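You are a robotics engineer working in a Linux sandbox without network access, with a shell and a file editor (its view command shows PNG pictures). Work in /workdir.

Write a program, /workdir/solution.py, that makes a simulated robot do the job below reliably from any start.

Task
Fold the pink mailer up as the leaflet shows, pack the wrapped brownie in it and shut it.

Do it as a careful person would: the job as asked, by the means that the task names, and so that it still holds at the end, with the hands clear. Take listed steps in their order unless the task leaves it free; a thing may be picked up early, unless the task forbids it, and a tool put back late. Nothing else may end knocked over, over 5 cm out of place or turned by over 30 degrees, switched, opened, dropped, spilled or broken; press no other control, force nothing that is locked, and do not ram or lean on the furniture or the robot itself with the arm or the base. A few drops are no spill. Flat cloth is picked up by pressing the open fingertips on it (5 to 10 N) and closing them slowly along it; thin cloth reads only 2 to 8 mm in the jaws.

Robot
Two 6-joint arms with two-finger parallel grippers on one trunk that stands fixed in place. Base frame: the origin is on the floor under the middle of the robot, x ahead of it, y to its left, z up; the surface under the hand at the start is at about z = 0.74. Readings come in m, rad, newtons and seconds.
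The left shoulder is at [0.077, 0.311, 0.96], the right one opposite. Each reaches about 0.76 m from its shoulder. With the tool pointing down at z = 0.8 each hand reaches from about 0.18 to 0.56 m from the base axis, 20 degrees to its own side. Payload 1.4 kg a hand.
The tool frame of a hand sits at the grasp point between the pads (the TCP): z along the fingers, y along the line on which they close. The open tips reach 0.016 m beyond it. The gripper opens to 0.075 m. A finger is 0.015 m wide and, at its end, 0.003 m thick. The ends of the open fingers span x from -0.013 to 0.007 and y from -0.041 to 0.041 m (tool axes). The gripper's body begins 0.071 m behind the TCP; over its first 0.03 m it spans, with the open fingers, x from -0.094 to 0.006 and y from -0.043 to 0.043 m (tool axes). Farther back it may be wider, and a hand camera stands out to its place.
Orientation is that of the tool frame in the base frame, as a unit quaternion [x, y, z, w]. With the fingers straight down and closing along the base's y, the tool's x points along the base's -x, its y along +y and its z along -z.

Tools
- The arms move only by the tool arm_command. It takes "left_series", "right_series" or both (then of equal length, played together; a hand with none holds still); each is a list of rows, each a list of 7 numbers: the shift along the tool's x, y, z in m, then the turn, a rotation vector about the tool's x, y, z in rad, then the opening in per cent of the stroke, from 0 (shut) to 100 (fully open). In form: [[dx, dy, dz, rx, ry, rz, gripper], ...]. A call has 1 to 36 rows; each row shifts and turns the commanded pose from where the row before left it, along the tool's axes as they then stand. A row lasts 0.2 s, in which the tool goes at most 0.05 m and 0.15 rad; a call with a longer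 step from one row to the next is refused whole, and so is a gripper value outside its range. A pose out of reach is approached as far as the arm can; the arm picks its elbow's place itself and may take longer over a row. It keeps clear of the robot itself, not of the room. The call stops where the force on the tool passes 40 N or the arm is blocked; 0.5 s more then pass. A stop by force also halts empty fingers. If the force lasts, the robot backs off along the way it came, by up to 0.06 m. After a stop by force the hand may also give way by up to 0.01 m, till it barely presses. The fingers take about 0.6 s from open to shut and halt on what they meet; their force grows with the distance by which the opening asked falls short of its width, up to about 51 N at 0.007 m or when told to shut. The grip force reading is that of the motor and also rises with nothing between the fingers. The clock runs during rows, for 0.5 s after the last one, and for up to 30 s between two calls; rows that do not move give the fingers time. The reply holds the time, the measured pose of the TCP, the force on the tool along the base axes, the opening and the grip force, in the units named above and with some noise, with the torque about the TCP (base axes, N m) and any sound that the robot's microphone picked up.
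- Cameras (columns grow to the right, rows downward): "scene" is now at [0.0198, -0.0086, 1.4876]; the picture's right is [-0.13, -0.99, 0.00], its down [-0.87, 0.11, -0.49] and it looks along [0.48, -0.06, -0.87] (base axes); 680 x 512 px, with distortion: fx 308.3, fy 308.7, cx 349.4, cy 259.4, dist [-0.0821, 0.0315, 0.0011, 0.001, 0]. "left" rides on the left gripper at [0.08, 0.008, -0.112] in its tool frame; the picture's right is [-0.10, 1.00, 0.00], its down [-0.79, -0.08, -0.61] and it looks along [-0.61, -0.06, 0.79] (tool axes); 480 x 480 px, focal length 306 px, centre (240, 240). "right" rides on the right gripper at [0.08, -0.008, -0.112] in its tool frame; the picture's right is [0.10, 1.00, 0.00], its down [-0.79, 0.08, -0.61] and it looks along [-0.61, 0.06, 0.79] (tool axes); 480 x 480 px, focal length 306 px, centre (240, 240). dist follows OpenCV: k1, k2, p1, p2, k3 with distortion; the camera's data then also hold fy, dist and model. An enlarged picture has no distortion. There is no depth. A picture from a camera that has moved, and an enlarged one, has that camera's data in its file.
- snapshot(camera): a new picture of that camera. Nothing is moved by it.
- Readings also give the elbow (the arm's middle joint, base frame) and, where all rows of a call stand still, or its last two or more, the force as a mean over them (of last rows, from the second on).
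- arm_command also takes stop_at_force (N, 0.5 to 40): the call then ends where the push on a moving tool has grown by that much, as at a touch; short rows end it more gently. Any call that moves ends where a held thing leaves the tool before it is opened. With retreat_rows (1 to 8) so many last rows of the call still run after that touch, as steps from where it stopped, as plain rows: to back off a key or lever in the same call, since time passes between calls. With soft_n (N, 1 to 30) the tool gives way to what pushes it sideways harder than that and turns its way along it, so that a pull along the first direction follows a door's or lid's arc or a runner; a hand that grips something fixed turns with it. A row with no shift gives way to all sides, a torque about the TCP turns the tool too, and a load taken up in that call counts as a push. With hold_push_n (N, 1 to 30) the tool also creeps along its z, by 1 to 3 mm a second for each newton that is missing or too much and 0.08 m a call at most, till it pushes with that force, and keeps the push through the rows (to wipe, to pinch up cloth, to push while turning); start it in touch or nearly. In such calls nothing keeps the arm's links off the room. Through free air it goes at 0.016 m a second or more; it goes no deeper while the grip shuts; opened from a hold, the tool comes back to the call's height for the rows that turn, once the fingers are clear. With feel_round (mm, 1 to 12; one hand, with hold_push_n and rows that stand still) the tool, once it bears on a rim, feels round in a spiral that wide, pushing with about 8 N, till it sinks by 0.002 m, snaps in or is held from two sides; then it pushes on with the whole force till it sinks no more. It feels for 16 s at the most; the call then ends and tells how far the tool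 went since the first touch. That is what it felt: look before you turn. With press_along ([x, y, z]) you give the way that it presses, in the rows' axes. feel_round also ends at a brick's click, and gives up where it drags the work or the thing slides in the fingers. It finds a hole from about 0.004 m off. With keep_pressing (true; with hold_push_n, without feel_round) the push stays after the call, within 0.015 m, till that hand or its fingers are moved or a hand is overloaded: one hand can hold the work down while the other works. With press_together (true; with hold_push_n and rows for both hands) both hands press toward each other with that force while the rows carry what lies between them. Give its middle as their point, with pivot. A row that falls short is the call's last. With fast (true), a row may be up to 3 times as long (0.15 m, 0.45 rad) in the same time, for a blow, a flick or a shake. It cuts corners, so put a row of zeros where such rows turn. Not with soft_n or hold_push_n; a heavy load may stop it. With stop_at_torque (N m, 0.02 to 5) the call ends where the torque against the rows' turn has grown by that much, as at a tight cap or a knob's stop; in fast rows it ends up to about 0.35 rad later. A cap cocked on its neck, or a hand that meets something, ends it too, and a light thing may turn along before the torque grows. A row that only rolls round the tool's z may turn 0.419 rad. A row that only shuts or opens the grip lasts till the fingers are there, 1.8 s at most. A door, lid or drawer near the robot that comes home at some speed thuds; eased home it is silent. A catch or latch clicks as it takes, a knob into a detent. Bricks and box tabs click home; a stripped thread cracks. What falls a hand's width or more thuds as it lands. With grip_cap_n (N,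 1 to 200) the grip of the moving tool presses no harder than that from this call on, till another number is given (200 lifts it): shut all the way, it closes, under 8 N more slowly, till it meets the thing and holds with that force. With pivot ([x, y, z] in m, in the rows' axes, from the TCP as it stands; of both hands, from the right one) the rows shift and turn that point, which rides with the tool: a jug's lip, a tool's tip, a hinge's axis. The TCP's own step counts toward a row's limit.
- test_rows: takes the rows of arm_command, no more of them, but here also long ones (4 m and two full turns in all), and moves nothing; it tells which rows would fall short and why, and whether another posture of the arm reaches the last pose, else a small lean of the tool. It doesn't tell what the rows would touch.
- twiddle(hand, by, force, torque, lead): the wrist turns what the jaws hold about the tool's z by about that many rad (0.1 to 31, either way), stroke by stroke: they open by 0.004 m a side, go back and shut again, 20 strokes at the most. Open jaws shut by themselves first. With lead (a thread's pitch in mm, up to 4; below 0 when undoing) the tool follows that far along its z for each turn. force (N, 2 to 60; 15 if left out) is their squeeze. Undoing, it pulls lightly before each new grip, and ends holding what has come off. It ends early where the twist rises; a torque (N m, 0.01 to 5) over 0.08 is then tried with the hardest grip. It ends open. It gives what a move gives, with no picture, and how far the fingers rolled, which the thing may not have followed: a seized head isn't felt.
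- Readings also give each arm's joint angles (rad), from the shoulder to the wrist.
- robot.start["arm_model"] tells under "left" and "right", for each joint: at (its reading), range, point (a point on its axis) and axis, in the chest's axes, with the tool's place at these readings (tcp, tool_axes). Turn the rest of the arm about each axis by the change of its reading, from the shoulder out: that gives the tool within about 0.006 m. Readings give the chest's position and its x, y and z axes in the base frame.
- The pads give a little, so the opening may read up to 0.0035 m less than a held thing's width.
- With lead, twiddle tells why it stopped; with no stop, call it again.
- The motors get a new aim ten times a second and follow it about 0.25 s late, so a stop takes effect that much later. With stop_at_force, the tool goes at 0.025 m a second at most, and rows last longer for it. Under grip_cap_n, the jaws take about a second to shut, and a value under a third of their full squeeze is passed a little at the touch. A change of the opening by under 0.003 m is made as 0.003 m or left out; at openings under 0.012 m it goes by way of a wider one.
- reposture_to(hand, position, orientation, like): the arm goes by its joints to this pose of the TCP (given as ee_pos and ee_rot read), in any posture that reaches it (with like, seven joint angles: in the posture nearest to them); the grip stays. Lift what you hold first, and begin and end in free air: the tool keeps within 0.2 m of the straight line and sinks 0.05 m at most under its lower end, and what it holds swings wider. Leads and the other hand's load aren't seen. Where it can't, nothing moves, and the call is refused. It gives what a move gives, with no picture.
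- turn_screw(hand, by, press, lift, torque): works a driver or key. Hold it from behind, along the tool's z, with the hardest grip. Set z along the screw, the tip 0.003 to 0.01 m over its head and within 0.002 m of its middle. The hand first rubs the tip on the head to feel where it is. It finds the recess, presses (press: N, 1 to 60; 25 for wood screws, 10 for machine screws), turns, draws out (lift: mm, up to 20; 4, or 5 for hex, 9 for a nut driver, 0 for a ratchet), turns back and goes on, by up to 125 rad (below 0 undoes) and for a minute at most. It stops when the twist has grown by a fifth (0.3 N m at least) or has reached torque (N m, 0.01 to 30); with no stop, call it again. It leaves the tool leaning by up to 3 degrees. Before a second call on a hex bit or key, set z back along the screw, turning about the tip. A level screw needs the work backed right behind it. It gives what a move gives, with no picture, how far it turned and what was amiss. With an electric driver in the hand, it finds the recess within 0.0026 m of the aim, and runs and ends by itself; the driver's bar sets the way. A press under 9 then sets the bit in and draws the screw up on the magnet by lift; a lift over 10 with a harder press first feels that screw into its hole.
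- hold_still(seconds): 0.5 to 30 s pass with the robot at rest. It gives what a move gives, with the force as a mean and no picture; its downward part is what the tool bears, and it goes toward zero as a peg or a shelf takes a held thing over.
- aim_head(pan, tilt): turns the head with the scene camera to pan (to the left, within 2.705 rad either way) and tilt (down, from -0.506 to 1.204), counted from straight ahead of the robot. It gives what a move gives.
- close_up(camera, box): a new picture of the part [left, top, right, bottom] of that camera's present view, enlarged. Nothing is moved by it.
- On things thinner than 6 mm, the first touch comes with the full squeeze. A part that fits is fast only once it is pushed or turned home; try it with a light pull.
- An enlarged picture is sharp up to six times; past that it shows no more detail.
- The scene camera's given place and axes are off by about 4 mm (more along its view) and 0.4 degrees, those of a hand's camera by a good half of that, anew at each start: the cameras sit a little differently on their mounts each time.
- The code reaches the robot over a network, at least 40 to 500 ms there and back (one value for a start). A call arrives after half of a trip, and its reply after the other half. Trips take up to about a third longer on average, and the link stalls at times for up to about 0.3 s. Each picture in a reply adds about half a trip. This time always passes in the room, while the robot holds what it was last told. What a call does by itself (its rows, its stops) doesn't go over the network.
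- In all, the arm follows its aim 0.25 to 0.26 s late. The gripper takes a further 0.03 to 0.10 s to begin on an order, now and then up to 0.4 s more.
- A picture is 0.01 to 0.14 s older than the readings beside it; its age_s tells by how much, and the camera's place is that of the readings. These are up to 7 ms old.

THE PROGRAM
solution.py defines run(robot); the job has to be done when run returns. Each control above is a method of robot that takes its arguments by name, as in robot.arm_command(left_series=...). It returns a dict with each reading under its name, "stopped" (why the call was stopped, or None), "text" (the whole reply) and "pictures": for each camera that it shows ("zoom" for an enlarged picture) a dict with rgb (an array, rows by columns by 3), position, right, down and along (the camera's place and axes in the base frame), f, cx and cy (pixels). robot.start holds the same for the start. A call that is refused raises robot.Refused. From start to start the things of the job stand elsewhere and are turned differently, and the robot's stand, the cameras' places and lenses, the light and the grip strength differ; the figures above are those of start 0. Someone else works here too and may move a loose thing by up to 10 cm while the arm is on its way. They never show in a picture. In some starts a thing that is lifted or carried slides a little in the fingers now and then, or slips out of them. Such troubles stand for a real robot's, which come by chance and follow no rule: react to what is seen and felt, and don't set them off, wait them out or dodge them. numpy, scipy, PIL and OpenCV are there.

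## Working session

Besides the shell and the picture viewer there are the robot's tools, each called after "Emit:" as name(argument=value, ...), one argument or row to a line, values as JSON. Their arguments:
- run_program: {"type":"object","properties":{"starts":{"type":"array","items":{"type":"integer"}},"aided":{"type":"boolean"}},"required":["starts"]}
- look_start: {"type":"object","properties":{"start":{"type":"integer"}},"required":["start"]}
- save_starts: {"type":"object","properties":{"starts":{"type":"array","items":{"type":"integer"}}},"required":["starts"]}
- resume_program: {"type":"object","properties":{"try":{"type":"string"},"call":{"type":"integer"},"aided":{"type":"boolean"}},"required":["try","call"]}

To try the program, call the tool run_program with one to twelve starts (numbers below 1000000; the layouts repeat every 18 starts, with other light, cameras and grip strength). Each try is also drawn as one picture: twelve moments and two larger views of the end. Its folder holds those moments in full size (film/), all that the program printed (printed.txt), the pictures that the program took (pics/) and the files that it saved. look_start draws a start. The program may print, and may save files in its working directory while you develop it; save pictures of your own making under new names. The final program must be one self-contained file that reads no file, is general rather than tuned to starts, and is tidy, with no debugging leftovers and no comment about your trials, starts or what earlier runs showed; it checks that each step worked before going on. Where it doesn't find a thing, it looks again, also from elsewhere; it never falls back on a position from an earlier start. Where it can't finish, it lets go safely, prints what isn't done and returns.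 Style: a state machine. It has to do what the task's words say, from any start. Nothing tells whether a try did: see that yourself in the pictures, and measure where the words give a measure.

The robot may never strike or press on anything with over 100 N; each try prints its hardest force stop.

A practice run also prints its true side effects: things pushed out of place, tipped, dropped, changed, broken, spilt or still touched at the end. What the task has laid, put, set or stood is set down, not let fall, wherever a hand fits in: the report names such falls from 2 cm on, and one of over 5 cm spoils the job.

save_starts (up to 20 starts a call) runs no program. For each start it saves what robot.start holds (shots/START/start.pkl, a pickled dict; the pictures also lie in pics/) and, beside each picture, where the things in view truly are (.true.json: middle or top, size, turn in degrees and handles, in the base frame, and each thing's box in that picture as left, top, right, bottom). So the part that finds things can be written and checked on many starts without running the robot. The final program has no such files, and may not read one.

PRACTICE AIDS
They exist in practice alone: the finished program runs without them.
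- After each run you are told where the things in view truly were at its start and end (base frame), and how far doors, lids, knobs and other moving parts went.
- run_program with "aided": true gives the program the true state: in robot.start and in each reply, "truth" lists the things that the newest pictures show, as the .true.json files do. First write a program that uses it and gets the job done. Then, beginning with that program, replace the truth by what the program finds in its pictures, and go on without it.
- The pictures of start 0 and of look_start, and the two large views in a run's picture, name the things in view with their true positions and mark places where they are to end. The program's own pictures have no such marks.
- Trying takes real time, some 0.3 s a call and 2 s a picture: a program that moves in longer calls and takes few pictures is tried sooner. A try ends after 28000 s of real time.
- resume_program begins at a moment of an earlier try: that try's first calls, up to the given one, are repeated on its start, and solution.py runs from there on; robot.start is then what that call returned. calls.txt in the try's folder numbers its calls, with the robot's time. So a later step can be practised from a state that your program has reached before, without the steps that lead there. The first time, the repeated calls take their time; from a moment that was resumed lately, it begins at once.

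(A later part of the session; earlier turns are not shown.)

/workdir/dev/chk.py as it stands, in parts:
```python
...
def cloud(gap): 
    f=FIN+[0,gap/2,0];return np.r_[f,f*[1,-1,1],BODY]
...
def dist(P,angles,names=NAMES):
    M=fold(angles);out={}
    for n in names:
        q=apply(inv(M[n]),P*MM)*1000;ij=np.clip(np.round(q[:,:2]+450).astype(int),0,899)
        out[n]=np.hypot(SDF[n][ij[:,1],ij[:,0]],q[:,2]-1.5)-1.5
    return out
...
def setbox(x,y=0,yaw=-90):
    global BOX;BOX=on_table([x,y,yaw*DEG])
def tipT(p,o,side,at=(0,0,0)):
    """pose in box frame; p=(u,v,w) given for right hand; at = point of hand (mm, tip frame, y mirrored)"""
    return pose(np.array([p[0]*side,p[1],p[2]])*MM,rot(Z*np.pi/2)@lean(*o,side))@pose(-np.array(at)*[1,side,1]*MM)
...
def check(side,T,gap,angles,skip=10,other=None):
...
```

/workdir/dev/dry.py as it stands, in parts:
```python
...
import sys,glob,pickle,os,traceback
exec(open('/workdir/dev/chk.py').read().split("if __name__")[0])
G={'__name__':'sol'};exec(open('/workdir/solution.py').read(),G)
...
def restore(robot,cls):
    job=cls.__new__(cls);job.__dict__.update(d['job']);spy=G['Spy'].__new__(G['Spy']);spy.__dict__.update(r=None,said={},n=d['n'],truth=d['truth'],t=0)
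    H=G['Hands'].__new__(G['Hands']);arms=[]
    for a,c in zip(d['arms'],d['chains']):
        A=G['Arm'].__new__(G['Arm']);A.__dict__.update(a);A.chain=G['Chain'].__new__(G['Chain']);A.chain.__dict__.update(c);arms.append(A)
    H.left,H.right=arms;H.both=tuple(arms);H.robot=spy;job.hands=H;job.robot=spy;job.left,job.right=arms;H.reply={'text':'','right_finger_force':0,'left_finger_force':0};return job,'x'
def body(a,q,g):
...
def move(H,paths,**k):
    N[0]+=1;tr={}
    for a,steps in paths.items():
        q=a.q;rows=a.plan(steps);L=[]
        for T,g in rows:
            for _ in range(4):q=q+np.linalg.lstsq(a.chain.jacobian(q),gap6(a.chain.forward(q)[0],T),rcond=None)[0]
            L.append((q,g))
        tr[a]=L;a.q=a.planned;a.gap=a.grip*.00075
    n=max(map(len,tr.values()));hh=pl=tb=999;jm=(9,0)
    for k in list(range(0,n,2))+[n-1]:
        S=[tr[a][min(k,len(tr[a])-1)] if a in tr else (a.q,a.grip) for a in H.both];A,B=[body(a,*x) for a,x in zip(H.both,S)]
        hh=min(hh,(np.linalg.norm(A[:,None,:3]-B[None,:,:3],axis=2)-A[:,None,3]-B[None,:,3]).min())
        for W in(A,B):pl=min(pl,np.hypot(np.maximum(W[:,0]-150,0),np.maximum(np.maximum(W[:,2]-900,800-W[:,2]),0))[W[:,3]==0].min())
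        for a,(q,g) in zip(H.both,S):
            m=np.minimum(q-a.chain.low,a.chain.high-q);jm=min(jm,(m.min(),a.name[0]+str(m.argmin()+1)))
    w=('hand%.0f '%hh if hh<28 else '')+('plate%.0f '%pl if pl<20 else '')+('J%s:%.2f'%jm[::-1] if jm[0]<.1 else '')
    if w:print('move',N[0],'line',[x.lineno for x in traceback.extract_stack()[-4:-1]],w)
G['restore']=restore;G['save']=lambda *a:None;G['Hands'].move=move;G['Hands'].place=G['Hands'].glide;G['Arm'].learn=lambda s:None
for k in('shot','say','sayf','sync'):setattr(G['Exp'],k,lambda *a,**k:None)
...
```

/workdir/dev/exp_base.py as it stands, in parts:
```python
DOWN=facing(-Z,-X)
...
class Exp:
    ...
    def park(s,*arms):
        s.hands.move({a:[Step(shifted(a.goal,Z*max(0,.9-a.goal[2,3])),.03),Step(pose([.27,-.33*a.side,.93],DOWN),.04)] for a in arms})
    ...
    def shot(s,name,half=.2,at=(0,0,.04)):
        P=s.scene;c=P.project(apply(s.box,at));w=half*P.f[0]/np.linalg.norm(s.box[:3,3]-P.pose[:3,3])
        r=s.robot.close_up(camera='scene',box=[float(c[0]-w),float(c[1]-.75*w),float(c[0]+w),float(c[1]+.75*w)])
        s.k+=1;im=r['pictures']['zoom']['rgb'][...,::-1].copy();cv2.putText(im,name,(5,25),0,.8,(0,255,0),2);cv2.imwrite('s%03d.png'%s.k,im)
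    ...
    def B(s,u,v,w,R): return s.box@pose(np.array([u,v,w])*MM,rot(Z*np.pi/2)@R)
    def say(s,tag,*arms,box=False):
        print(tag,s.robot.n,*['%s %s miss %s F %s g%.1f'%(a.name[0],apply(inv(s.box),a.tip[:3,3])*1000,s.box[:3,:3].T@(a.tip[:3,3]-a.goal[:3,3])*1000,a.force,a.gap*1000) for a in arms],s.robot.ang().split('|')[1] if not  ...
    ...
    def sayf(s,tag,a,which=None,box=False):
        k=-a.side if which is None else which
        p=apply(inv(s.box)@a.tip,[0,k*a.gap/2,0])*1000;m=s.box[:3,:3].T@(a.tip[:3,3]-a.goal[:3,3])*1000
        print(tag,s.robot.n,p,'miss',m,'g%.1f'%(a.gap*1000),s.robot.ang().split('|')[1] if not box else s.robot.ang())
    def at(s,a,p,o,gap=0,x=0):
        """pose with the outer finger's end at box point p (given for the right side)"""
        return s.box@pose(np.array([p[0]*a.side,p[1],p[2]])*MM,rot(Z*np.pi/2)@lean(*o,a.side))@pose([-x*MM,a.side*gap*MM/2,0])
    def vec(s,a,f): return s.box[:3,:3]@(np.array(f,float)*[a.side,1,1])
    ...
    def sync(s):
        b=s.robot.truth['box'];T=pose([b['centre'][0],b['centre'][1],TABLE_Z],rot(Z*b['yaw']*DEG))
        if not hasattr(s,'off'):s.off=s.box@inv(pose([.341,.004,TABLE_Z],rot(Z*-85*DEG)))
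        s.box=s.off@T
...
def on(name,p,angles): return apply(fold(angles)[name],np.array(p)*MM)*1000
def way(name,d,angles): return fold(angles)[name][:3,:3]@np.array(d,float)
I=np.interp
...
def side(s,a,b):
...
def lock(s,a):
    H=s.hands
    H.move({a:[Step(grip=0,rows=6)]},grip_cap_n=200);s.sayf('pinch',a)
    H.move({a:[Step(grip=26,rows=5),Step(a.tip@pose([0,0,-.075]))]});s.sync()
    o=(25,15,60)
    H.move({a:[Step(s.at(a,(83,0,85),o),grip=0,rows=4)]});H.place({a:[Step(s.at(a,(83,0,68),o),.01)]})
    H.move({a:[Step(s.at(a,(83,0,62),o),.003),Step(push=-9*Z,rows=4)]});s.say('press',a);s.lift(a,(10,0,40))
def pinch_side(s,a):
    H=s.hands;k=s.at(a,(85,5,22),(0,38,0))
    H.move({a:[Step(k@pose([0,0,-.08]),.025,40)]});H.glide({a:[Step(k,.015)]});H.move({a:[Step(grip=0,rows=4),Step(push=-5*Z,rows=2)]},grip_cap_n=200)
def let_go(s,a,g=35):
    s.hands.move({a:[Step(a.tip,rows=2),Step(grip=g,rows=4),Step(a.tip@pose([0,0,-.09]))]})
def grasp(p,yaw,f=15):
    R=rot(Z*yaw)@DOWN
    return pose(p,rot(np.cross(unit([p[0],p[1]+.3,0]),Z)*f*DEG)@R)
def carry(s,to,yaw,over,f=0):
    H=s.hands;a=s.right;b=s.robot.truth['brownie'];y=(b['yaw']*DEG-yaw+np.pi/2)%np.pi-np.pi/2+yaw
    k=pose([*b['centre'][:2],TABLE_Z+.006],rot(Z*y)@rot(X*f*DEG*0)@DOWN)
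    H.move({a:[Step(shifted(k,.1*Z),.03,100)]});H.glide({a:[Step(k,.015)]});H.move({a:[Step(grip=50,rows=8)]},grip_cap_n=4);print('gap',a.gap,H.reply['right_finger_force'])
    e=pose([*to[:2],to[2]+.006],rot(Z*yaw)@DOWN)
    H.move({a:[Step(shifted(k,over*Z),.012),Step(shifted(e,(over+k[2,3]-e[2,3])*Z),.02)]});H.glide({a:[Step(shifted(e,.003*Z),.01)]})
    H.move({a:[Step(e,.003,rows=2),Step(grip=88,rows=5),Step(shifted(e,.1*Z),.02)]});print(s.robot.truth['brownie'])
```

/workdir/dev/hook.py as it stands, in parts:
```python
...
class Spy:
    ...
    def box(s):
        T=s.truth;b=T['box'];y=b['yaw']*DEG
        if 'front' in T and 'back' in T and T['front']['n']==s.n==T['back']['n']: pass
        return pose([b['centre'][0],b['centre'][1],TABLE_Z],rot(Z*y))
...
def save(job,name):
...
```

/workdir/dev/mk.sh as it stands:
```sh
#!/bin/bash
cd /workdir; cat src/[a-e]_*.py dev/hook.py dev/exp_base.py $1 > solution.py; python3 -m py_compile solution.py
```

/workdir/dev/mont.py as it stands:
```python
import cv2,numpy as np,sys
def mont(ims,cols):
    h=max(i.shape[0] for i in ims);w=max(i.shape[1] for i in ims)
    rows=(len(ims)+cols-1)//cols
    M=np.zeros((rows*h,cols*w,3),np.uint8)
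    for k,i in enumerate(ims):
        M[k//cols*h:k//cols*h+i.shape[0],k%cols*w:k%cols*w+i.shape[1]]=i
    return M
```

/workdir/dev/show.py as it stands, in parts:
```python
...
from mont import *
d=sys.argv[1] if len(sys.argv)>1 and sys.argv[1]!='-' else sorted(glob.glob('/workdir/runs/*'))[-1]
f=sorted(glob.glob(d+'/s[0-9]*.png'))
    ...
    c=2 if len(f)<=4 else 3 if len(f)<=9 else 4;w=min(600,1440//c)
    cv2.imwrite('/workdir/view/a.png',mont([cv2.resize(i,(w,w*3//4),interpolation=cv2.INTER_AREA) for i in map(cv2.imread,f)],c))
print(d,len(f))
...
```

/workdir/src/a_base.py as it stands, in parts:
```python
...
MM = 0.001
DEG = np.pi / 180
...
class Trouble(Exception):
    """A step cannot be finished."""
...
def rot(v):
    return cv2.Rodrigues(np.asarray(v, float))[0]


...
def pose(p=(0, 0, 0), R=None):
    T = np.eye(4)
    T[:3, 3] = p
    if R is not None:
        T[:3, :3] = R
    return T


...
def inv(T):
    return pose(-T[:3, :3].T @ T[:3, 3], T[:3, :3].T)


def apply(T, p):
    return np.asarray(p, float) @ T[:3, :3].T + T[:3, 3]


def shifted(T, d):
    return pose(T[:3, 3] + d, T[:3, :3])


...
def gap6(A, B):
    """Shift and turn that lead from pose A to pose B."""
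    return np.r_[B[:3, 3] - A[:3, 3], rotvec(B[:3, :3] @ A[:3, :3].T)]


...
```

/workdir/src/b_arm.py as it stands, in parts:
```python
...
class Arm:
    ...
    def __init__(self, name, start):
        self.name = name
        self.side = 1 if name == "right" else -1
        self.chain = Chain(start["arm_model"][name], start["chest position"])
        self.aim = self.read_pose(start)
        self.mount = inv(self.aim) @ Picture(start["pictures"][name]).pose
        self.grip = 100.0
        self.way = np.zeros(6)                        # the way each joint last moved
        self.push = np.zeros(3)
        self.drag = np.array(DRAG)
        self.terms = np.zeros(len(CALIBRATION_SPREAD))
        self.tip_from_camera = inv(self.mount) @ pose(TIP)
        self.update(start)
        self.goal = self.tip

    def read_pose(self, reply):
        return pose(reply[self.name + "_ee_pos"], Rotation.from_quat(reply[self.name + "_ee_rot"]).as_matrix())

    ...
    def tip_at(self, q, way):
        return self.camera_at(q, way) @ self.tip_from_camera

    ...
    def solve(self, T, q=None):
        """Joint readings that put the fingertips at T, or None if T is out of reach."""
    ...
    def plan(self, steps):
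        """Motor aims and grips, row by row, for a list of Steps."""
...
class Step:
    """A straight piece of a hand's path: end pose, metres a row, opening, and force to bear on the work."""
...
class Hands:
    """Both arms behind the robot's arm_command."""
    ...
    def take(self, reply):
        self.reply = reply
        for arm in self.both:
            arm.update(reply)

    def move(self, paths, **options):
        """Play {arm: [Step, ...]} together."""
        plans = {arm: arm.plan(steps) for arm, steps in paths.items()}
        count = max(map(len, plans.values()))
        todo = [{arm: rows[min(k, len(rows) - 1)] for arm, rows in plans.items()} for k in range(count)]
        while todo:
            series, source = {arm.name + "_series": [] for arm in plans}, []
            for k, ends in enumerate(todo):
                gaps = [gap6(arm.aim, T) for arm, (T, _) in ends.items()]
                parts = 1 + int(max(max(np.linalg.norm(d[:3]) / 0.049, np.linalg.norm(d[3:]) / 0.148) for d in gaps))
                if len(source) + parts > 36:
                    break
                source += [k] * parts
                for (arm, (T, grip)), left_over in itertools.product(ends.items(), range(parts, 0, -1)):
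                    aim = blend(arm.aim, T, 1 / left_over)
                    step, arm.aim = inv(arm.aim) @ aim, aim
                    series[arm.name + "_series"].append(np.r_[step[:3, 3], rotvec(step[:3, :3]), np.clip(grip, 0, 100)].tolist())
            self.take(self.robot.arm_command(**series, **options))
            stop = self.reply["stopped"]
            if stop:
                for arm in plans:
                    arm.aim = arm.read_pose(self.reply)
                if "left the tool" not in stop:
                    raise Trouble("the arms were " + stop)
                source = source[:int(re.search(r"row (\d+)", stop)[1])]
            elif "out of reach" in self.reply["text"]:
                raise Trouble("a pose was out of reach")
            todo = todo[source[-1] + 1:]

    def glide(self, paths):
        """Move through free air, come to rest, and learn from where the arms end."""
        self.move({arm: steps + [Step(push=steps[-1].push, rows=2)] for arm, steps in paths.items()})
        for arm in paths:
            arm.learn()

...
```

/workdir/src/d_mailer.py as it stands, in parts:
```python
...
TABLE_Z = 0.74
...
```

Emit:
resume_program(
  try="043_start5",
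  call=213,
  aided=true,
)

```text
start 5: the program crashed; ended at 624 s after 31 calls; force stops 0; side effects: mailer left side is still touched; mailer left inner is still touched; mailer flap is still touched; mailer does not stay where it was left; picture: runs/044_start5/film.png
truly, at the start (base frame, m): pink mailer middle [0.341, 0.004, 0.741], turned -85.0 degrees; wrapped brownie middle [0.446, -0.252, 0.754], turned -179.0 degrees; pink mailer inside top [0.345, 0.005, 0.743], turned -85.0 degrees; pink mailer left outer wall middle [0.33, 0.121, 0.741], turned to -0.0 degrees (shut 90.0, open 0.0); pink mailer left wall top middle [0.327, 0.153, 0.741], turned to 0.0 degrees (shut 90.0, open 0.0); pink mailer left front ear middle [0.247, 0.106, 0.741], turned to -0.0 degrees (shut 90.0, open 0.0); pink mailer left inner wall middle [0.324, 0.185, 0.741], turned to 0.0 degrees (shut 90.0, open 0.0); pink mailer left back ear middle [0.415, 0.121, 0.741], turned to 0.0 degrees (shut 90.0, open 0.0); pink mailer front wall middle [0.256, -0.003, 0.741], turned to 0.0 degrees (shut 90.0, open 0.0); pink mailer back wall middle [0.426, 0.012, 0.741], turned to -0.0 degrees (shut 90.0, open 0.0); pink mailer left lid wing middle [0.501, 0.117, 0.741], turned to 0.0 degrees (shut 90.0, open 0.0); pink mailer lid middle [0.509, 0.02, 0.741], turned to -0.0 degrees (shut 90.0, open 0.0); pink mailer right outer wall middle [0.351, -0.113, 0.741], turned to -0.0 degrees (shut 90.0, open 0.0); pink mailer right front ear middle [0.267, -0.113, 0.741], turned to -0.0 degrees (shut 90.0, open 0.0); pink mailer right back ear middle [0.434, -0.098, 0.741], turned to 0.0 degrees (shut 90.0, open 0.0); pink mailer right wall top middle [0.354, -0.145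, 0.741], turned to 0.0 degrees (shut 90.0, open 0.0)
truly, at the end (base frame, m): pink mailer middle [0.408, 0.008, 0.749], turned -81.0 degrees; wrapped brownie middle [0.519, -0.221, 0.754], turned -90.0 degrees; pink mailer inside top [0.412, 0.009, 0.75], turned -81.0 degrees; pink mailer left inner wall middle [0.395, 0.091, 0.772], turned to 94.9 degrees (shut 90.0, open 0.0); pink mailer left outer wall middle [0.394, 0.097, 0.77], turned to 90.5 degrees (shut 90.0, open 0.0); pink mailer left front ear middle [0.362, 0.089, 0.77], turned to 90.0 degrees (shut 90.0, open 0.0); pink mailer left wall top middle [0.394, 0.096, 0.8], turned to 85.6 degrees (shut 90.0, open 0.0); pink mailer left back ear middle [0.425, 0.099, 0.769], turned to 89.9 degrees (shut 90.0, open 0.0); pink mailer right lid wing middle [0.471, -0.071, 0.87], turned to -2.6 degrees (shut 90.0, open 0.0); pink mailer right inner wall middle [0.423, -0.085, 0.827], turned to 33.4 degrees (shut 90.0, open 0.0); pink mailer front wall middle [0.351, 0.001, 0.777], turned to 88.2 degrees (shut 90.0, open 0.0); pink mailer left lid wing middle [0.44, 0.122, 0.854], turned to -1.9 degrees (shut 90.0, open 0.0); pink mailer right wall top middle [0.427, -0.109, 0.808], turned to 55.4 degrees (shut 90.0, open 0.0); pink mailer back wall middle [0.463, 0.02, 0.778], turned to 90.5 degrees (shut 90.0, open 0.0); pink mailer right outer wall middle [0.425, -0.095, 0.78], turned to 51.2 degrees (shut 90.0, open 0.0); pink mailer lid middle [0.455, 0.025, 0.861], turned to 7.1 degrees (shut 90.0, open 0.0)
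truly, parts that move: pink mailer left outer wall turns from 90 (shut) to 0 (open) degrees: -0 at the start, -0 to 90.5 on the way, 90.5 at the end; pink mailer left wall top turns from 90 (shut) to 0 (open) degrees: 0 at the start, 0 to 85.6 on the way, 85.6 at the end; pink mailer left front ear turns from 90 (shut) to 0 (open) degrees: -0 at the start, -0 to 90 on the way, 90 at the end; pink mailer left inner wall turns from 90 (shut) to 0 (open) degrees: 0 at the start, 0 to 107.3 on the way, 94.9 at the end; pink mailer left back ear turns from 90 (shut) to 0 (open) degrees: 0 at the start, 0 to 89.9 on the way, 89.9 at the end; pink mailer front wall turns from 90 (shut) to 0 (open) degrees: 0 at the start, 0 to 88.2 on the way, 88.2 at the end; pink mailer back wall turns from 90 (shut) to 0 (open) degrees: -0 at the start, -0 to 91.3 on the way, 90.5 at the end; pink mailer left lid wing turns from 90 (shut) to 0 (open) degrees: 0 at the start, -2.1 to 0 on the way, -1.9 at the end
restored /workdir/state/pressedL_213_532.5_242384712.pkl 0.0160
swap 217 l [-85.2   3.2  21. ] miss [-0.2 -1.8 -1. ] F [-6.1  4.   7.8] g8.6 box [0.395, -0.005, 0.741] -86.0 0 | front=88.1 back=91.3 RFE=92.2 RBE=91.7? LFE=89.6 LBE=90.0? LW=-2.0 LO=90.1 LT=81.0 LI=99.4
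gap 0.0524 6.5
{'name': 'wrapped brownie', 'centre': [0.517, -0.221, 0.754], 'size': [0.105, 0.052, 0.028], 'yaw': -90.0, 'tilt': 0, 'foot_top_z': [0.74, 0.768], 'n': 223}
== ckpt parked call 223 t 561.5
tilt 225 box [0.391, -0.001, 0.751] -86.0 6 | lid=1.5 RW=1.5?
down 227 box [0.396, 0.001, 0.742] -86.0 0 | RO=11.8 RT=6.5 RI=5.7
roll 229 [90.1 13.1 57.1] miss [ 0.9 17.9 21. ] g59.6  lid=-0.1 RW=-0.3 RO=90.4 RT=46.9 RI=15.1 LT=83.1 LI=97.4
roll 230 [83.8  9.4 42.6] miss [-8.8 14.6 21.1] g36.1  RT=99.2 RI=25.8
roll 231 [84.4 11.2 40.2] miss [-13.8  16.4  23.9] g23.8  RI=46.9
pinch 232 [83.2 10.6 39.4] miss [-11.3  15.7  23.1] g16.5  RT=95.5 RI=63.8
press 239 r [78.1 29.  90.9] miss [-4.9 29.  28.9] F [-0.4 -3.2 11.6] g0.0  lid=-3.6 RFE=90.1 RO=51.6 RT=55.8 RI=33.5
== ckpt sides call 240 t 610.4
gap 0.0378 0.1
   >> 244 ['right hand out of reach, approached as far as the arm can: row 17 (row 17: the arm would meet the other arm; short by 0.019 m and 0.0 rad)']
Traceback (most recent call last):
  File "solution.py", line 740, in run
    carry(s,(*s.box[:2,3],TABLE_Z+.003),np.arctan2(s.box[1,0],s.box[0,0])+np.pi,.08);s.say('in',box=True);s.shot('in');save(s,'packed')
    ~~~~~^^^^^^^^^^^^^^^^^^^^^^^^^^^^^^^^^^^^^^^^^^^^^^^^^^^^^^^^^^^^^^^^^^^^^^^^^^^
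  File "solution.py", line 732, in carry
    H.move({a:[Step(shifted(k,over*Z),.012),Step(shifted(e,(over+k[2,3]-e[2,3])*Z),.02)]});H.glide({a:[Step(shifted(e,.003*Z),.01)]})
    ~~~~~~^^^^^^^^^^^^^^^^^^^^^^^^^^^^^^^^^^^^^^^^^^^^^^^^^^^^^^^^^^^^^^^^^^^^^^^^^^^^^^^^
  File "solution.py", line 293, in move
    raise Trouble("a pose was out of reach")
<run_path>.Trouble: a pose was out of reach
```

```bash
cd /workdir; ls runs/044_start5/film; python3 - <<'E'
import cv2,glob,sys
sys.path.insert(0,'dev')
from mont import *
f=sorted(glob.glob('runs/044_start5/film/*'));print(cv2.imread(f[0]).shape)
E
```

```text
00_507s.png
01_507s.png
02_535s.png
03_535s.png
04_535s.png
05_566s.png
06_566s.png
07_598s.png
08_598s.png
09_598s.png
10_624s.png
11_624s.png
(400, 640, 3)
```

View /workdir/runs/044_start5/film.png

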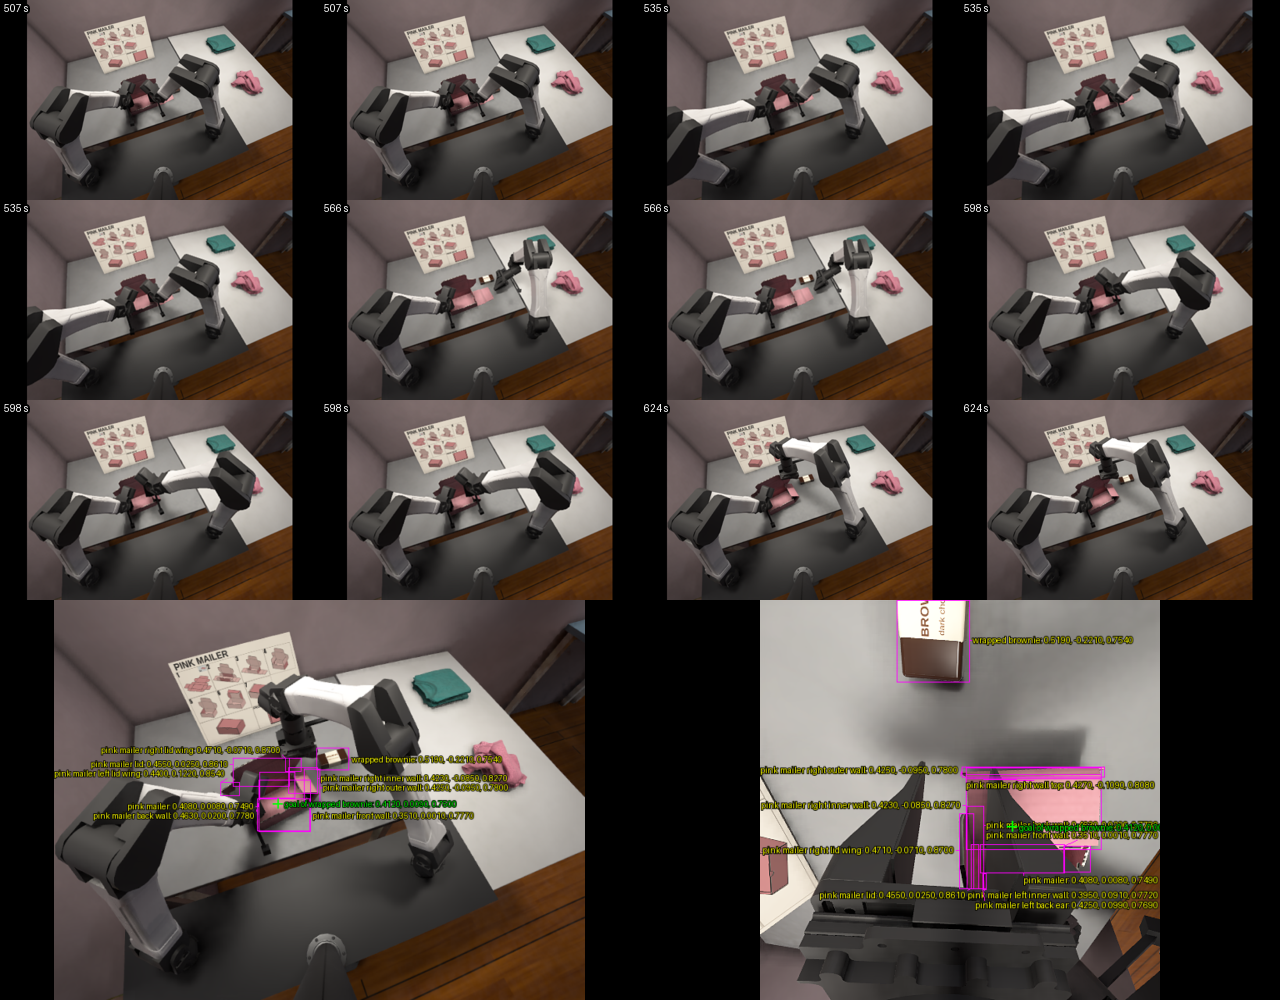

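```bash
cd /workdir; python3 - <<'E'
s=open('src/b_arm.py').read()
s=s.replace("""                for arm in plans:
                    arm.aim = arm.read_pose(self.reply)
                if "left the tool" not in stop:
                    raise Trouble("the arms were " + stop)
                source = source[:int(re.search(r"row (\\d+)", stop)[1])]
""","""                holding = {arm: (arm.aim, arm.grip) for arm in self.both if arm not in plans and arm.push.any()}
                for arm in self.both:
                    arm.aim, arm.adrift = arm.read_pose(self.reply), True
                if "left the tool" not in stop:
                    raise Trouble("the arms were " + stop)
                row = source[int(re.search(r"row (\\d+)", stop)[1]) - 1]
                todo = [{**ends, **holding} for ends in todo[min(row + 1, len(todo) - 1):]]
                continue
""").replace("""for arm in plans}, []""","""for arm in todo[0]}, []""").replace("""            elif "out of reach" in""","""            if "out of reach" in""")
s=s.replace("""    def glide(self""","""    def anchor(self, arm):
        \"\"\"In free air, tell the arm its aim outright, which a stop may have shifted.\"\"\"
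        self.take(self.robot.reposture_to(hand=arm.name, position=arm.aim[:3, 3].tolist(), like=self.reply[arm.name + "_joint angles"],
                                          orientation=Rotation.from_matrix(arm.aim[:3, :3]).as_quat().tolist()))
        arm.adrift = False

    def glide(self""")
s=s.replace("        self.push = np.zeros(3)\n","        self.push = np.zeros(3)\n        self.adrift = False\n",1)
open('src/b_arm.py','w').write(s)
s=open('dev/dry.py').read()
s=s.replace("G['Arm'].learn=","G['Hands'].anchor=lambda *a:None;G['Arm'].learn=")
open('dev/dry.py','w').write(s)
E
cat > dev/e.py <<'E'
def run(robot):
    s,tag=restore(robot,Exp)
    L,R=s.left,s.right;H=s.hands;s.sync()
    pinch_side(s,L);let_go(s,R);s.say('swap',R)
    H.anchor(R);print(H.reply['text'][:150],gap6(R.aim,R.read_pose(H.reply))*1000);s.say('anch',R)
    for p in((150,0,120),(170,20,140),(150,0,120)):H.glide({R:[Step(s.at(R,p,(0,20,0)))]});s.say('free',R)
    carry(s,(.505,-.22,TABLE_Z),np.pi/2,.008);s.sync();save(s,'parked')
    side(s,R,L);lock(s,R);save(s,'sides');let_go(s,L);s.park(L);s.sync()
    carry(s,(*s.box[:2,3],TABLE_Z+.003),np.arctan2(s.box[1,0],s.box[0,0])+np.pi,.08);s.say('in',box=True);s.shot('in');save(s,'packed')
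E
dev/mk.sh dev/e.py; python3 dev/dry.py pressedL 2>&1 | tail -2
```

```text
  File "<string>", line 145, in read_pose
KeyError: 'right_ee_pos'
```

Emit:
resume_program(
  try="043_start5",
  call=213,
  aided=true,
)

```text
start 5: the program crashed; ended at 629 s after 35 calls; force stops 1, the hardest at 40 N; side effects: brownie is still touched; picture: runs/045_start5/film.png
truly, at the start (base frame, m): pink mailer middle [0.341, 0.004, 0.741], turned -85.0 degrees; wrapped brownie middle [0.446, -0.252, 0.754], turned -179.0 degrees; pink mailer inside top [0.345, 0.005, 0.743], turned -85.0 degrees; pink mailer left outer wall middle [0.33, 0.121, 0.741], turned to -0.0 degrees (shut 90.0, open 0.0); pink mailer left wall top middle [0.327, 0.153, 0.741], turned to 0.0 degrees (shut 90.0, open 0.0); pink mailer left front ear middle [0.247, 0.106, 0.741], turned to -0.0 degrees (shut 90.0, open 0.0); pink mailer left inner wall middle [0.324, 0.185, 0.741], turned to 0.0 degrees (shut 90.0, open 0.0); pink mailer left back ear middle [0.415, 0.121, 0.741], turned to 0.0 degrees (shut 90.0, open 0.0); pink mailer front wall middle [0.256, -0.003, 0.741], turned to 0.0 degrees (shut 90.0, open 0.0); pink mailer back wall middle [0.426, 0.012, 0.741], turned to -0.0 degrees (shut 90.0, open 0.0); pink mailer left lid wing middle [0.501, 0.117, 0.741], turned to 0.0 degrees (shut 90.0, open 0.0); pink mailer lid middle [0.509, 0.02, 0.741], turned to -0.0 degrees (shut 90.0, open 0.0); pink mailer right outer wall middle [0.351, -0.113, 0.741], turned to -0.0 degrees (shut 90.0, open 0.0); pink mailer right front ear middle [0.267, -0.113, 0.741], turned to -0.0 degrees (shut 90.0, open 0.0); pink mailer right back ear middle [0.434, -0.098, 0.741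], turned to 0.0 degrees (shut 90.0, open 0.0); pink mailer right wall top middle [0.354, -0.145, 0.741], turned to 0.0 degrees (shut 90.0, open 0.0)
truly, at the end (base frame, m): pink mailer middle [0.461, 0.008, 0.798], turned -74.0 degrees; wrapped brownie middle [0.512, -0.194, 0.754], turned -89.0 degrees; pink mailer inside top [0.462, 0.008, 0.794], turned -74.0 degrees; pink mailer right outer wall middle [0.513, -0.069, 0.798], turned to 89.6 degrees (shut 90.0, open 0.0); pink mailer right back ear middle [0.511, -0.066, 0.767], turned to 89.5 degrees (shut 90.0, open 0.0); pink mailer right wall top middle [0.541, -0.058, 0.798], turned to 80.5 degrees (shut 90.0, open 0.0); pink mailer right front ear middle [0.511, -0.066, 0.83], turned to 89.5 degrees (shut 90.0, open 0.0); pink mailer right lid wing middle [0.597, -0.055, 0.743], turned to -1.2 degrees (shut 90.0, open 0.0); pink mailer back wall middle [0.489, 0.016, 0.742], turned to 90.6 degrees (shut 90.0, open 0.0); pink mailer front wall middle [0.488, 0.016, 0.855], turned to 89.4 degrees (shut 90.0, open 0.0); pink mailer lid middle [0.569, 0.039, 0.743], turned to 0.6 degrees (shut 90.0, open 0.0); pink mailer tuck flap middle [0.646, 0.061, 0.744], turned to -0.2 degrees (shut 90.0, open 0.0); pink mailer left inner wall middle [0.467, 0.095, 0.798], turned to 97.2 degrees (shut 90.0, open 0.0); pink mailer left wall top middle [0.493, 0.106, 0.798], turned to 82.0 degrees (shut 90.0, open 0.0); pink mailer left front ear middle [0.464, 0.098, 0.83], turned to 89.5 degrees (shut 90.0, open 0.0); pink mailer left outer wall middle [0.464, 0.101, 0.798], turned to 89.6 degrees (shut 90.0, open 0.0)
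truly, parts that move: pink mailer left outer wall turns from 90 (shut) to 0 (open) degrees: -0 at the start, -0 to 90.4 on the way, 89.6 at the end; pink mailer left wall top turns from 90 (shut) to 0 (open) degrees: 0 at the start, 0 to 82.4 on the way, 82 at the end; pink mailer left front ear turns from 90 (shut) to 0 (open) degrees: -0 at the start, -0 to 89.9 on the way, 89.5 at the end; pink mailer left inner wall turns from 90 (shut) to 0 (open) degrees: 0 at the start, 0 to 99.4 on the way, 97.2 at the end; pink mailer left back ear turns from 90 (shut) to 0 (open) degrees: 0 at the start, 0 to 0 on the way, 0 at the end; pink mailer front wall turns from 90 (shut) to 0 (open) degrees: 0 at the start, 0 to 89.4 on the way, 89.4 at the end; pink mailer back wall turns from 90 (shut) to 0 (open) degrees: -0 at the start, -0 to 91.3 on the way, 90.6 at the end; pink mailer left lid wing turns from 90 (shut) to 0 (open) degrees: 0 at the start, -2 to 0 on the way, -1.9 at the end
1.6] g26.4  
free 220 r [169.2  20.  140.3] miss [-0.8  0.   0.3] F [-9.9 -2.1 -2.3] g26.4  
free 221 r [149.4   0.7 120.5] miss [-0.6  0.7  0.5] F [10.1  3.5 -0.3] g26.4  
gap 0.0519 4.8
{'name': 'wrapped brownie', 'centre': [0.505, -0.211, 0.754], 'size': [0.105, 0.052, 0.028], 'yaw': -90.0, 'tilt': 0, 'foot_top_z': [0.74, 0.768], 'n': 227}
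== ckpt parked call 227 t 568.2
tilt 229 box [0.394, -0.002, 0.757] -85.0 6 | RW=-1.5?
down 231 box [0.393, 0.001, 0.742] -86.0 0 | RO=7.3 RT=4.3 RI=3.8
roll 233 [92.5 -4.8 35.9] miss [ 2.4  0.4 -1.3] g60.3  RBE=90.0 RO=90.4 RT=79.8 RI=10.2
roll 234 [89.8 -9.3 20.2] miss [-3.2 -4.3 -1.5] g36.7  RT=99.2 RI=47.5
roll 235 [90.8 -7.8 18. ] miss [-6.5 -2.8  1.7] g22.0  RFE=89.7 RT=88.1 RI=75.5
pinch 236 [89.6 -7.9 18.5] miss [-1.1 -2.9  2.1] g8.8  RT=72.2 RI=108.0
   >> 243 ['heard: click, click']
press 243 r [86.8 -2.5 61.2] miss [ 3.8 -2.5 -0.8] F [ 0.2 -1.5 14.2] g0.0  RT=80.5 RI=98.7
== ckpt sides call 244 t 616.7
   >> 248 ['stops so far: 1, the hardest at 40 N', 'stopped in row 10 (right hand): the force on the tool passed its limit at 40 N (the readings are from after the stop); the commanded pose is now the measured one']
Traceback (most recent call last):
  File "solution.py", line 752, in run
    carry(s,(*s.box[:2,3],TABLE_Z+.003),np.arctan2(s.box[1,0],s.box[0,0])+np.pi,.08);s.say('in',box=True);s.shot('in');save(s,'packed')
    ~~~~~^^^^^^^^^^^^^^^^^^^^^^^^^^^^^^^^^^^^^^^^^^^^^^^^^^^^^^^^^^^^^^^^^^^^^^^^^^^
  File "solution.py", line 740, in carry
    H.move({a:[Step(shifted(k,.1*Z),.03,100)]});H.glide({a:[Step(k,.015)]});H.move({a:[Step(grip=50,rows=8)]},grip_cap_n=4);print('gap',a.gap,H.reply['right_finger_force'])
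                                                ~~~~~~~^^^^^^^^^^^^^^^^^^^^
  File "solution.py", line 308, in glide
    self.move({arm: steps + [Step(push=steps[-1].push, rows=2)] for arm, steps in paths.items()})
    ~~~~~~~~~^^^^^^^^^^^^^^^^^^^^^^^^^^^^^^^^^^^^^^^^^^^^^^^^^^^^^^^^^^^^^^^^^^^^^^^^^^^^^^^^^^^^
  File "solution.py", line 292, in move
    raise Trouble("the arms were " + stop)
<run_path>.Trouble: the arms were stopped in row 10 (right hand): the force on the tool passed its limit at 40 N (the readings are from after the stop); the commanded pose is now the measured one
```

```bash
cd /workdir; head -c 900 runs/045_start5/printed.txt; cat > dev/film.py <<'E'
import sys,glob;sys.path.insert(0,'/workdir/dev')
from mont import *
d=sys.argv[1] if len(sys.argv)>1 and sys.argv[1]!='-' else sorted(glob.glob('/workdir/runs/*'))[-1]
f=sorted(glob.glob(d+'/film/*'));seen={}
for x in f:seen[x.split('_')[-1]]=x
f=list(seen.values())
if len(sys.argv)>2:f=eval('f[%s]'%sys.argv[2])
ims=[]
for x in f:
    i=cv2.imread(x)[20:290,130:490];i=cv2.resize(i,(480,360));cv2.putText(i,x.split('_')[-1][:-4],(5,20),0,.6,(0,255,0),2);ims.append(i)
cv2.imwrite('/workdir/view/a.png',mont(ims,3))
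E
python3 dev/film.py - -3:
```

```text
restored /workdir/state/pressedL_213_532.5_242384712.pkl 0.0160
swap 217 r [ 71.7 -30.9 104.2] miss [-11.   17.8  22.7] F [ 6.2  4.9 -2.2] g26.4  front=88.1 back=91.3 RFE=92.4 RBE=86.6 LFE=89.5 LBE=90.0? LW=-2.0 LO=90.0 LT=81.1 LI=99.4
t: 545.2
left_ee_pos: [0.386, 0.0891, 0.7711]
left_ee_rot: [-0.013, 0.951, 0.036, 0.305]
left_force: [-4.5, 2.9, 7.1]
left_wrist_torque: [0.11, -0.26, [  4.6   1.5   5.7  27.8 -30.8  -6.9]
anch 218 r [ 84.8 -45.9  92.4] miss [ 2.1  2.7 10.9] F [-2.4 -5.5  2. ] g26.4  
free 219 r [150.3   0.2 120.4] miss [0.3 0.2 0.4] F [-8.9 -3.6 -1.6] g26.4  
free 220 r [169.2  20.  140.3] miss [-0.8  0.   0.3] F [-9.9 -2.1 -2.3] g26.4  
free 221 r [149.4   0.7 120.5] miss [-0.6  0.7  0.5] F [10.1  3.5 -0.3] g26.4  
gap 0.0519 4.8
{'name': 'wrapped brownie', 'centre': [0.505, -0.211, 0.754], 'size': [0.105, 0.052, 0.028], 'yaw': -90.0, 'tilt': 0, 'foot_top_z': [0.74, 0.76
```

View /workdir/view/a.png

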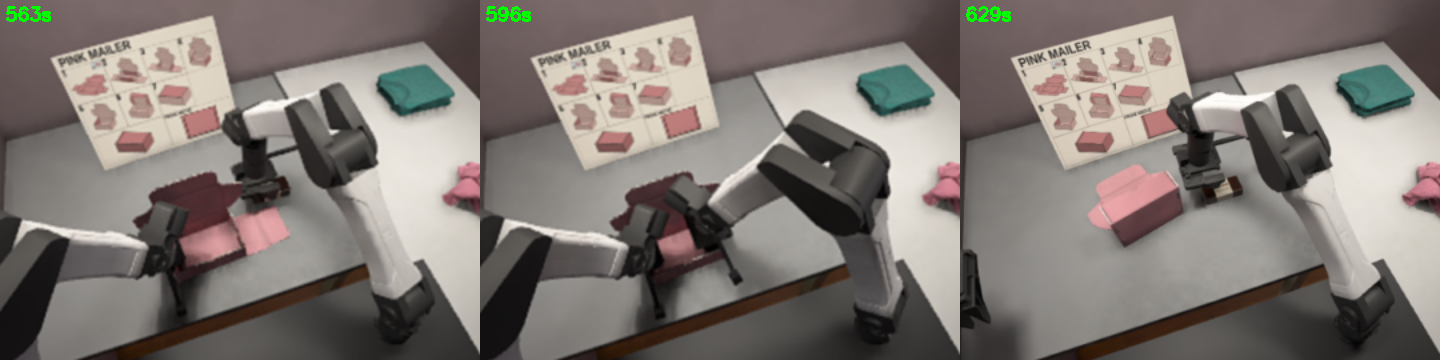

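```bash
cd /workdir
python3 - <<'E'
s=open('dev/dry.py').read()
s=s.replace("    w=('hand","""    cd=(99,)
    if 'expect' in J[0].__dict__:
        Bi=inv(J[0].box)
        for a in tr:
            for k,(q,g) in enumerate(tr[a]):
                C=cloud(g*.75)[::2];C=C[C[:,2]<-22];T=Bi@G['tips'][a][k]
                for nm,v in dist(apply(T,C*MM)*1000,J[0].expect).items():cd=min(cd,(round(v.min()),nm,a.name[0],k,len(tr[a]),tuple(C[v.argmin()].round().astype(int).tolist())))
    w=(str(cd) if cd[0]<2 else '')+('hand""")
s=s.replace("N=[0]","N=[0];J=[None];G['tips']={}").replace("job.left,job.right=arms;","job.left,job.right=arms;J[0]=job;")
s=s.replace("q=a.q;rows=a.plan(steps);L=[]","q=a.q;ma=a.motor_aim;tp=G['tips'][a]=[];a.motor_aim=lambda q,w,f:(tp.append(a.tip_at(q,w)),ma(q,w,f))[1];rows=a.plan(steps);del a.motor_aim;L=[]")
s=s.replace("L.append((q,g))","L.append((q,g))\n        L=[(a.solve(T,q) if a.solve(T,q) is not None else q,g) for T,(q,g) in zip(tp,L)]")
open('dev/dry.py','w').write(s)
E
cat > dev/t.py <<'E'
exec(open('/workdir/dev/opt.py').read())
BOXED={'front':89,'back':90,**{s+' '+n:v for s in('left','right') for n,v in(('front ear',90),('back ear',90),('outer',90),('top',81),('inner',99))}}
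for x0 in(.39,.35):
  setbox(x0)
  print(x0)
  for o in[(45,0,90),(60,0,90),(75,0,90),(45,0,-90),(60,0,-90)]:
    print(o,[check(1,tipT(p,o,1,(0,0,0)),g,{**BOXED,'right wing':th},25) for p,g,th in(((118,66,118),0,0),((70,50,118),62,100),((42,55,118),6,175))])
E
python3 dev/t.py
```

```text
0.39
(45, 0, 90) ['J5:0.77 Rwing:2@28 tab132', 'J5:0.80 Rwing:2@25 tab132', 'J5:0.82 lid:-0@40 tuck:-0@40 Rwing:0@42 tab132']
(60, 0, 90) ['J5:0.50 Rwing:5@26 tab91', 'J5:0.54 Rwing:8@25 tab91', 'J5:0.56 Rwing:-0@52 lid:-0@40 tuck:-0@40 tab91']
(75, 0, 90) ['J5:0.23 Rwing:11@26 tab51', 'J5:0.28  tab51', 'J5:0.32 Rwing:-0@36 lid:-0@40 tuck:0@40 tab51']
(45, 0, -90) ['J6:0.41 Rwing:5@26 tab97', 'J6:0.23  tab97', 'J6:0.14 lid:-0@40 Rwing:0@40 tuck:8@58 tab97']
(60, 0, -90) ['J6:0.48 Rwing:11@26 tab69', 'J6:0.23  tab69', 'J6:0.10 Rwing:-0@28 lid:-0@40 tab69']
0.35
(45, 0, 90) ['J5:0.78 Rwing:2@28 tab132', 'J5:0.82 Rwing:2@25 tab132', 'J5:0.84 lid:-0@40 tuck:-0@40 Rwing:0@42 tab132']
(60, 0, 90) ['J5:0.50 Rwing:5@26 tab91', 'J5:0.55 Rwing:8@25 tab91', 'J5:0.58 Rwing:-0@52 lid:-0@40 tuck:-0@40 tab91']
(75, 0, 90) ['J5:0.23 Rwing:11@26 tab51', 'J5:0.29  tab51', 'J5:0.33 Rwing:-0@36 lid:-0@40 tuck:0@40 tab51']
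(45, 0, -90) ['J6:0.40 Rwing:5@26 tab97', 'J6:0.21  tab97', 'J6:0.11 lid:-0@40 Rwing:0@40 tuck:8@58 tab97']
(60, 0, -90) ['J6:0.48 Rwing:11@26 tab69', 'J6:0.20  tab69', 'J6:0.06 Rwing:-0@28 lid:-0@40 tab69']
```

```bash
cd /workdir; python3 - <<'E'
s=open('dev/exp_base.py').read()
i=s.index('def grasp(')
s=s[:i]+'''BOXED={'front':89,'back':90,**{s+' '+n:v for s in('left','right') for n,v in(('front ear',90),('back ear',90),('outer',90),('top',81),('inner',99))}}
def pack(s):
    H=s.hands;a=s.right;b=s.robot.truth['brownie'];B=s.off@pose([*b['centre'][:2],TABLE_Z],rot(Z*(b['yaw']%180)*DEG)@DOWN)
    k=shifted(B@pose([.015,0,0]),.008*Z);e=s.at(a,(15,-3,11),(0,0,90));hi=.085
    H.move({a:[Step(s.at(a,(230,-10,110),(10,15,70)),.025,100),Step(shifted(k,.05*Z),.025)]});H.glide({a:[Step(k,.015)]});H.move({a:[Step(grip=50,rows=8)]},grip_cap_n=4);print('gap',a.gap)
    H.move({a:[Step(shifted(k,.02*Z),.012),Step(s.at(a,(235,-10,40),(0,0,90)),.02),Step(s.at(a,(180,-10,85),(0,0,90)),.02),Step(shifted(e,s.vec(a,(0,-5,75))*MM),.02)]});H.glide({a:[Step(shifted(e,.004*Z),.01)]})
    H.move({a:[Step(e,.003,rows=2),Step(grip=79,rows=5),Step(shifted(e,s.vec(a,(0,-4,70))*MM),.015),Step(s.at(a,(150,-30,110),(20,10,90)),.025)]});print(s.robot.truth['brownie'])
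WO=(60,0,90)
def pinch_lid(s,a):
    H=s.hands
    H.move({a:[Step(s.at(a,(170,0,140),(45,0,90)),.025,50),Step(s.at(a,(150,56.5,135),WO),.025)]});H.glide({a:[Step(s.at(a,(50,56.5,115),WO),.015)]});H.move({a:[Step(grip=0,rows=5)]},grip_cap_n=200)
def wing(s,a):
    H=s.hands
    def st(t,F=2.1):
        an={'back':90,'right wing':t};p=on('right wing',(77+I(t,[0,90,150],[39,39,33]),170,0),an);p[1]+=I(t,[0,70,110],[4,2.5,0]);g=max(I(t,[110,140],[70,58.5])-p[1],4)
        return Step(s.at(a,p,WO,-g),.008,g/.75,push=s.vec(a,F*min(1,max(t,0)/12)*way('right wing',(0,0,1),an)*[I(t,[140,165],[1,0]),I(t,[110,135],[1,0]),1]))
    k=st(-12);H.move({a:[Step(s.at(a,(150,60,135),WO),.02,10),Step(s.at(a,(145,72,130),WO),.02)]});H.glide({a:[k]})
    for T in(np.linspace(0,90,10),np.linspace(100,165,8)):H.move({a:[st(t) for t in T]});s.sayf('wing',a,a.side)
    H.move({a:[Step(grip=0,rows=6)]},grip_cap_n=20);s.say('squeezed',a,box=True);s.shot('wing')
def unwing(s,a):
    H=s.hands
    H.move({a:[Step(s.at(a,(44,60,114),WO,66),.008,88),Step(s.at(a,(100,62,122),WO,66),.012),Step(s.at(a,(150,50,140),WO,66),.02)]},grip_cap_n=200);s.say('unwing',box=True)
'''
open('dev/exp_base.py','w').write(s)
E
cat > dev/e.py <<'E'
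def run(robot):
    s,tag=restore(robot,Exp)
    L,R=s.left,s.right;H=s.hands;s.sync();s.expect=BOXED
    let_go(s,L);H.move({L:[Step(s.at(L,(200,-20,130),(30,15,60)),.025)]});s.say('free',box=True);s.sync()
    pack(s);s.say('in',box=True);s.sync();s.shot('in');save(s,'packed')
    pinch_lid(s,L);s.say('lid',L,box=True);s.sync();H.move({R:[Step(s.at(R,(170,0,140),(45,0,90)),.025,10)]})
    del s.expect
    wing(s,R);H.move({L:[Step(grip=12,rows=3),Step(s.at(L,(140,57,135),WO),.02)]});wing(s,L);unwing(s,R);s.shot('wings');save(s,'wings')
E
dev/mk.sh dev/e.py; python3 dev/dry.py sides_244 2>&1 | tail -12
```

```text
move 1 line [46, 759, 733] (-1, 'left front ear', 'l', 0, 12, (6, 3, -26))plate14 
move 2 line [46, 759] plate13 
move 3 line [46, 760, 738] (0, 'right wing', 'r', 12, 13, (-90, 52, -66))
move 4 line [760, 738, 308] (0, 'right wing', 'r', 0, 7, (-90, 52, -66))
move 6 line [46, 760, 739] (-1, 'right wing', 'r', 4, 25, (-95, 32, -80))
move 8 line [46, 760, 740] (1, 'left wing', 'r', 6, 20, (-95, -57, -72))
move 11 line [46, 761, 744] (-1, 'left wing', 'l', 4, 5, (6, 0, -72))
dry ok 24 moves
```

```bash
cd /workdir; python3 - <<'E'
s=open('dev/exp_base.py').read()
s=s.replace("k=shifted(B@pose([.015,0,0]),.008*Z);e=s.at(a,(15,-3,11),(0,0,90));hi=.085","o=(28,0,90);k=shifted(B@pose([.008,0,0],rot(-Y*28*DEG)),.010*Z);e=s.at(a,(8,-3,13),o);print((inv(k)@s.at(a,(0,0,0),o))[:3,:3])")
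s=s.replace("Step(s.at(a,(235,-10,40),(0,0,90)),.02),Step(s.at(a,(180,-10,85),(0,0,90)),.02)","Step(s.at(a,(215,-10,40),o),.02),Step(s.at(a,(170,-10,88),o),.02)")
s=s.replace("Step(s.at(a,(230,-10,110),(10,15,70)),.025,100),Step(shifted(k,.05*Z),.025)","Step(s.at(a,(230,-10,110),o),.025,100),Step(k@pose([0,0,-.06]),.025)")
s=s.replace("H.move({a:[Step(shifted(k,.02*Z),.012),","H.move({a:[Step(shifted(k,.02*Z-.02*Y),.012),")
open('dev/exp_base.py','w').write(s)
E
dev/mk.sh dev/e.py; sed -i "s/^G\['print'\]=.*/G['print']=print if len(sys.argv)>2 else lambda *a,**k:None/" dev/dry.py; python3 dev/dry.py sides_244 v 2>&1 | tail -12
```

```text
move 1 line [46, 759, 733] (-1, 'left front ear', 'l', 0, 12, (6, 3, -26))plate14 
move 2 line [46, 759] plate13 
[[ 1.   0.1  0. ]
 [-0.1  1.   0. ]
 [ 0.  -0.   1. ]]
gap 0.0375
move 8 line [46, 760, 740] (1, 'lid', 'r', 6, 20, (6, -57, -72))
{'name': 'wrapped brownie', 'centre': [0.512, -0.194, 0.754], 'size': [0.105, 0.052, 0.028], 'yaw': -90.0, 'tilt': 0, 'foot_top_z': [0.74, 0.768], 'n': 244}
move 11 line [46, 761, 744] (-1, 'left wing', 'l', 4, 5, (6, 0, -72))
dry ok 24 moves
```

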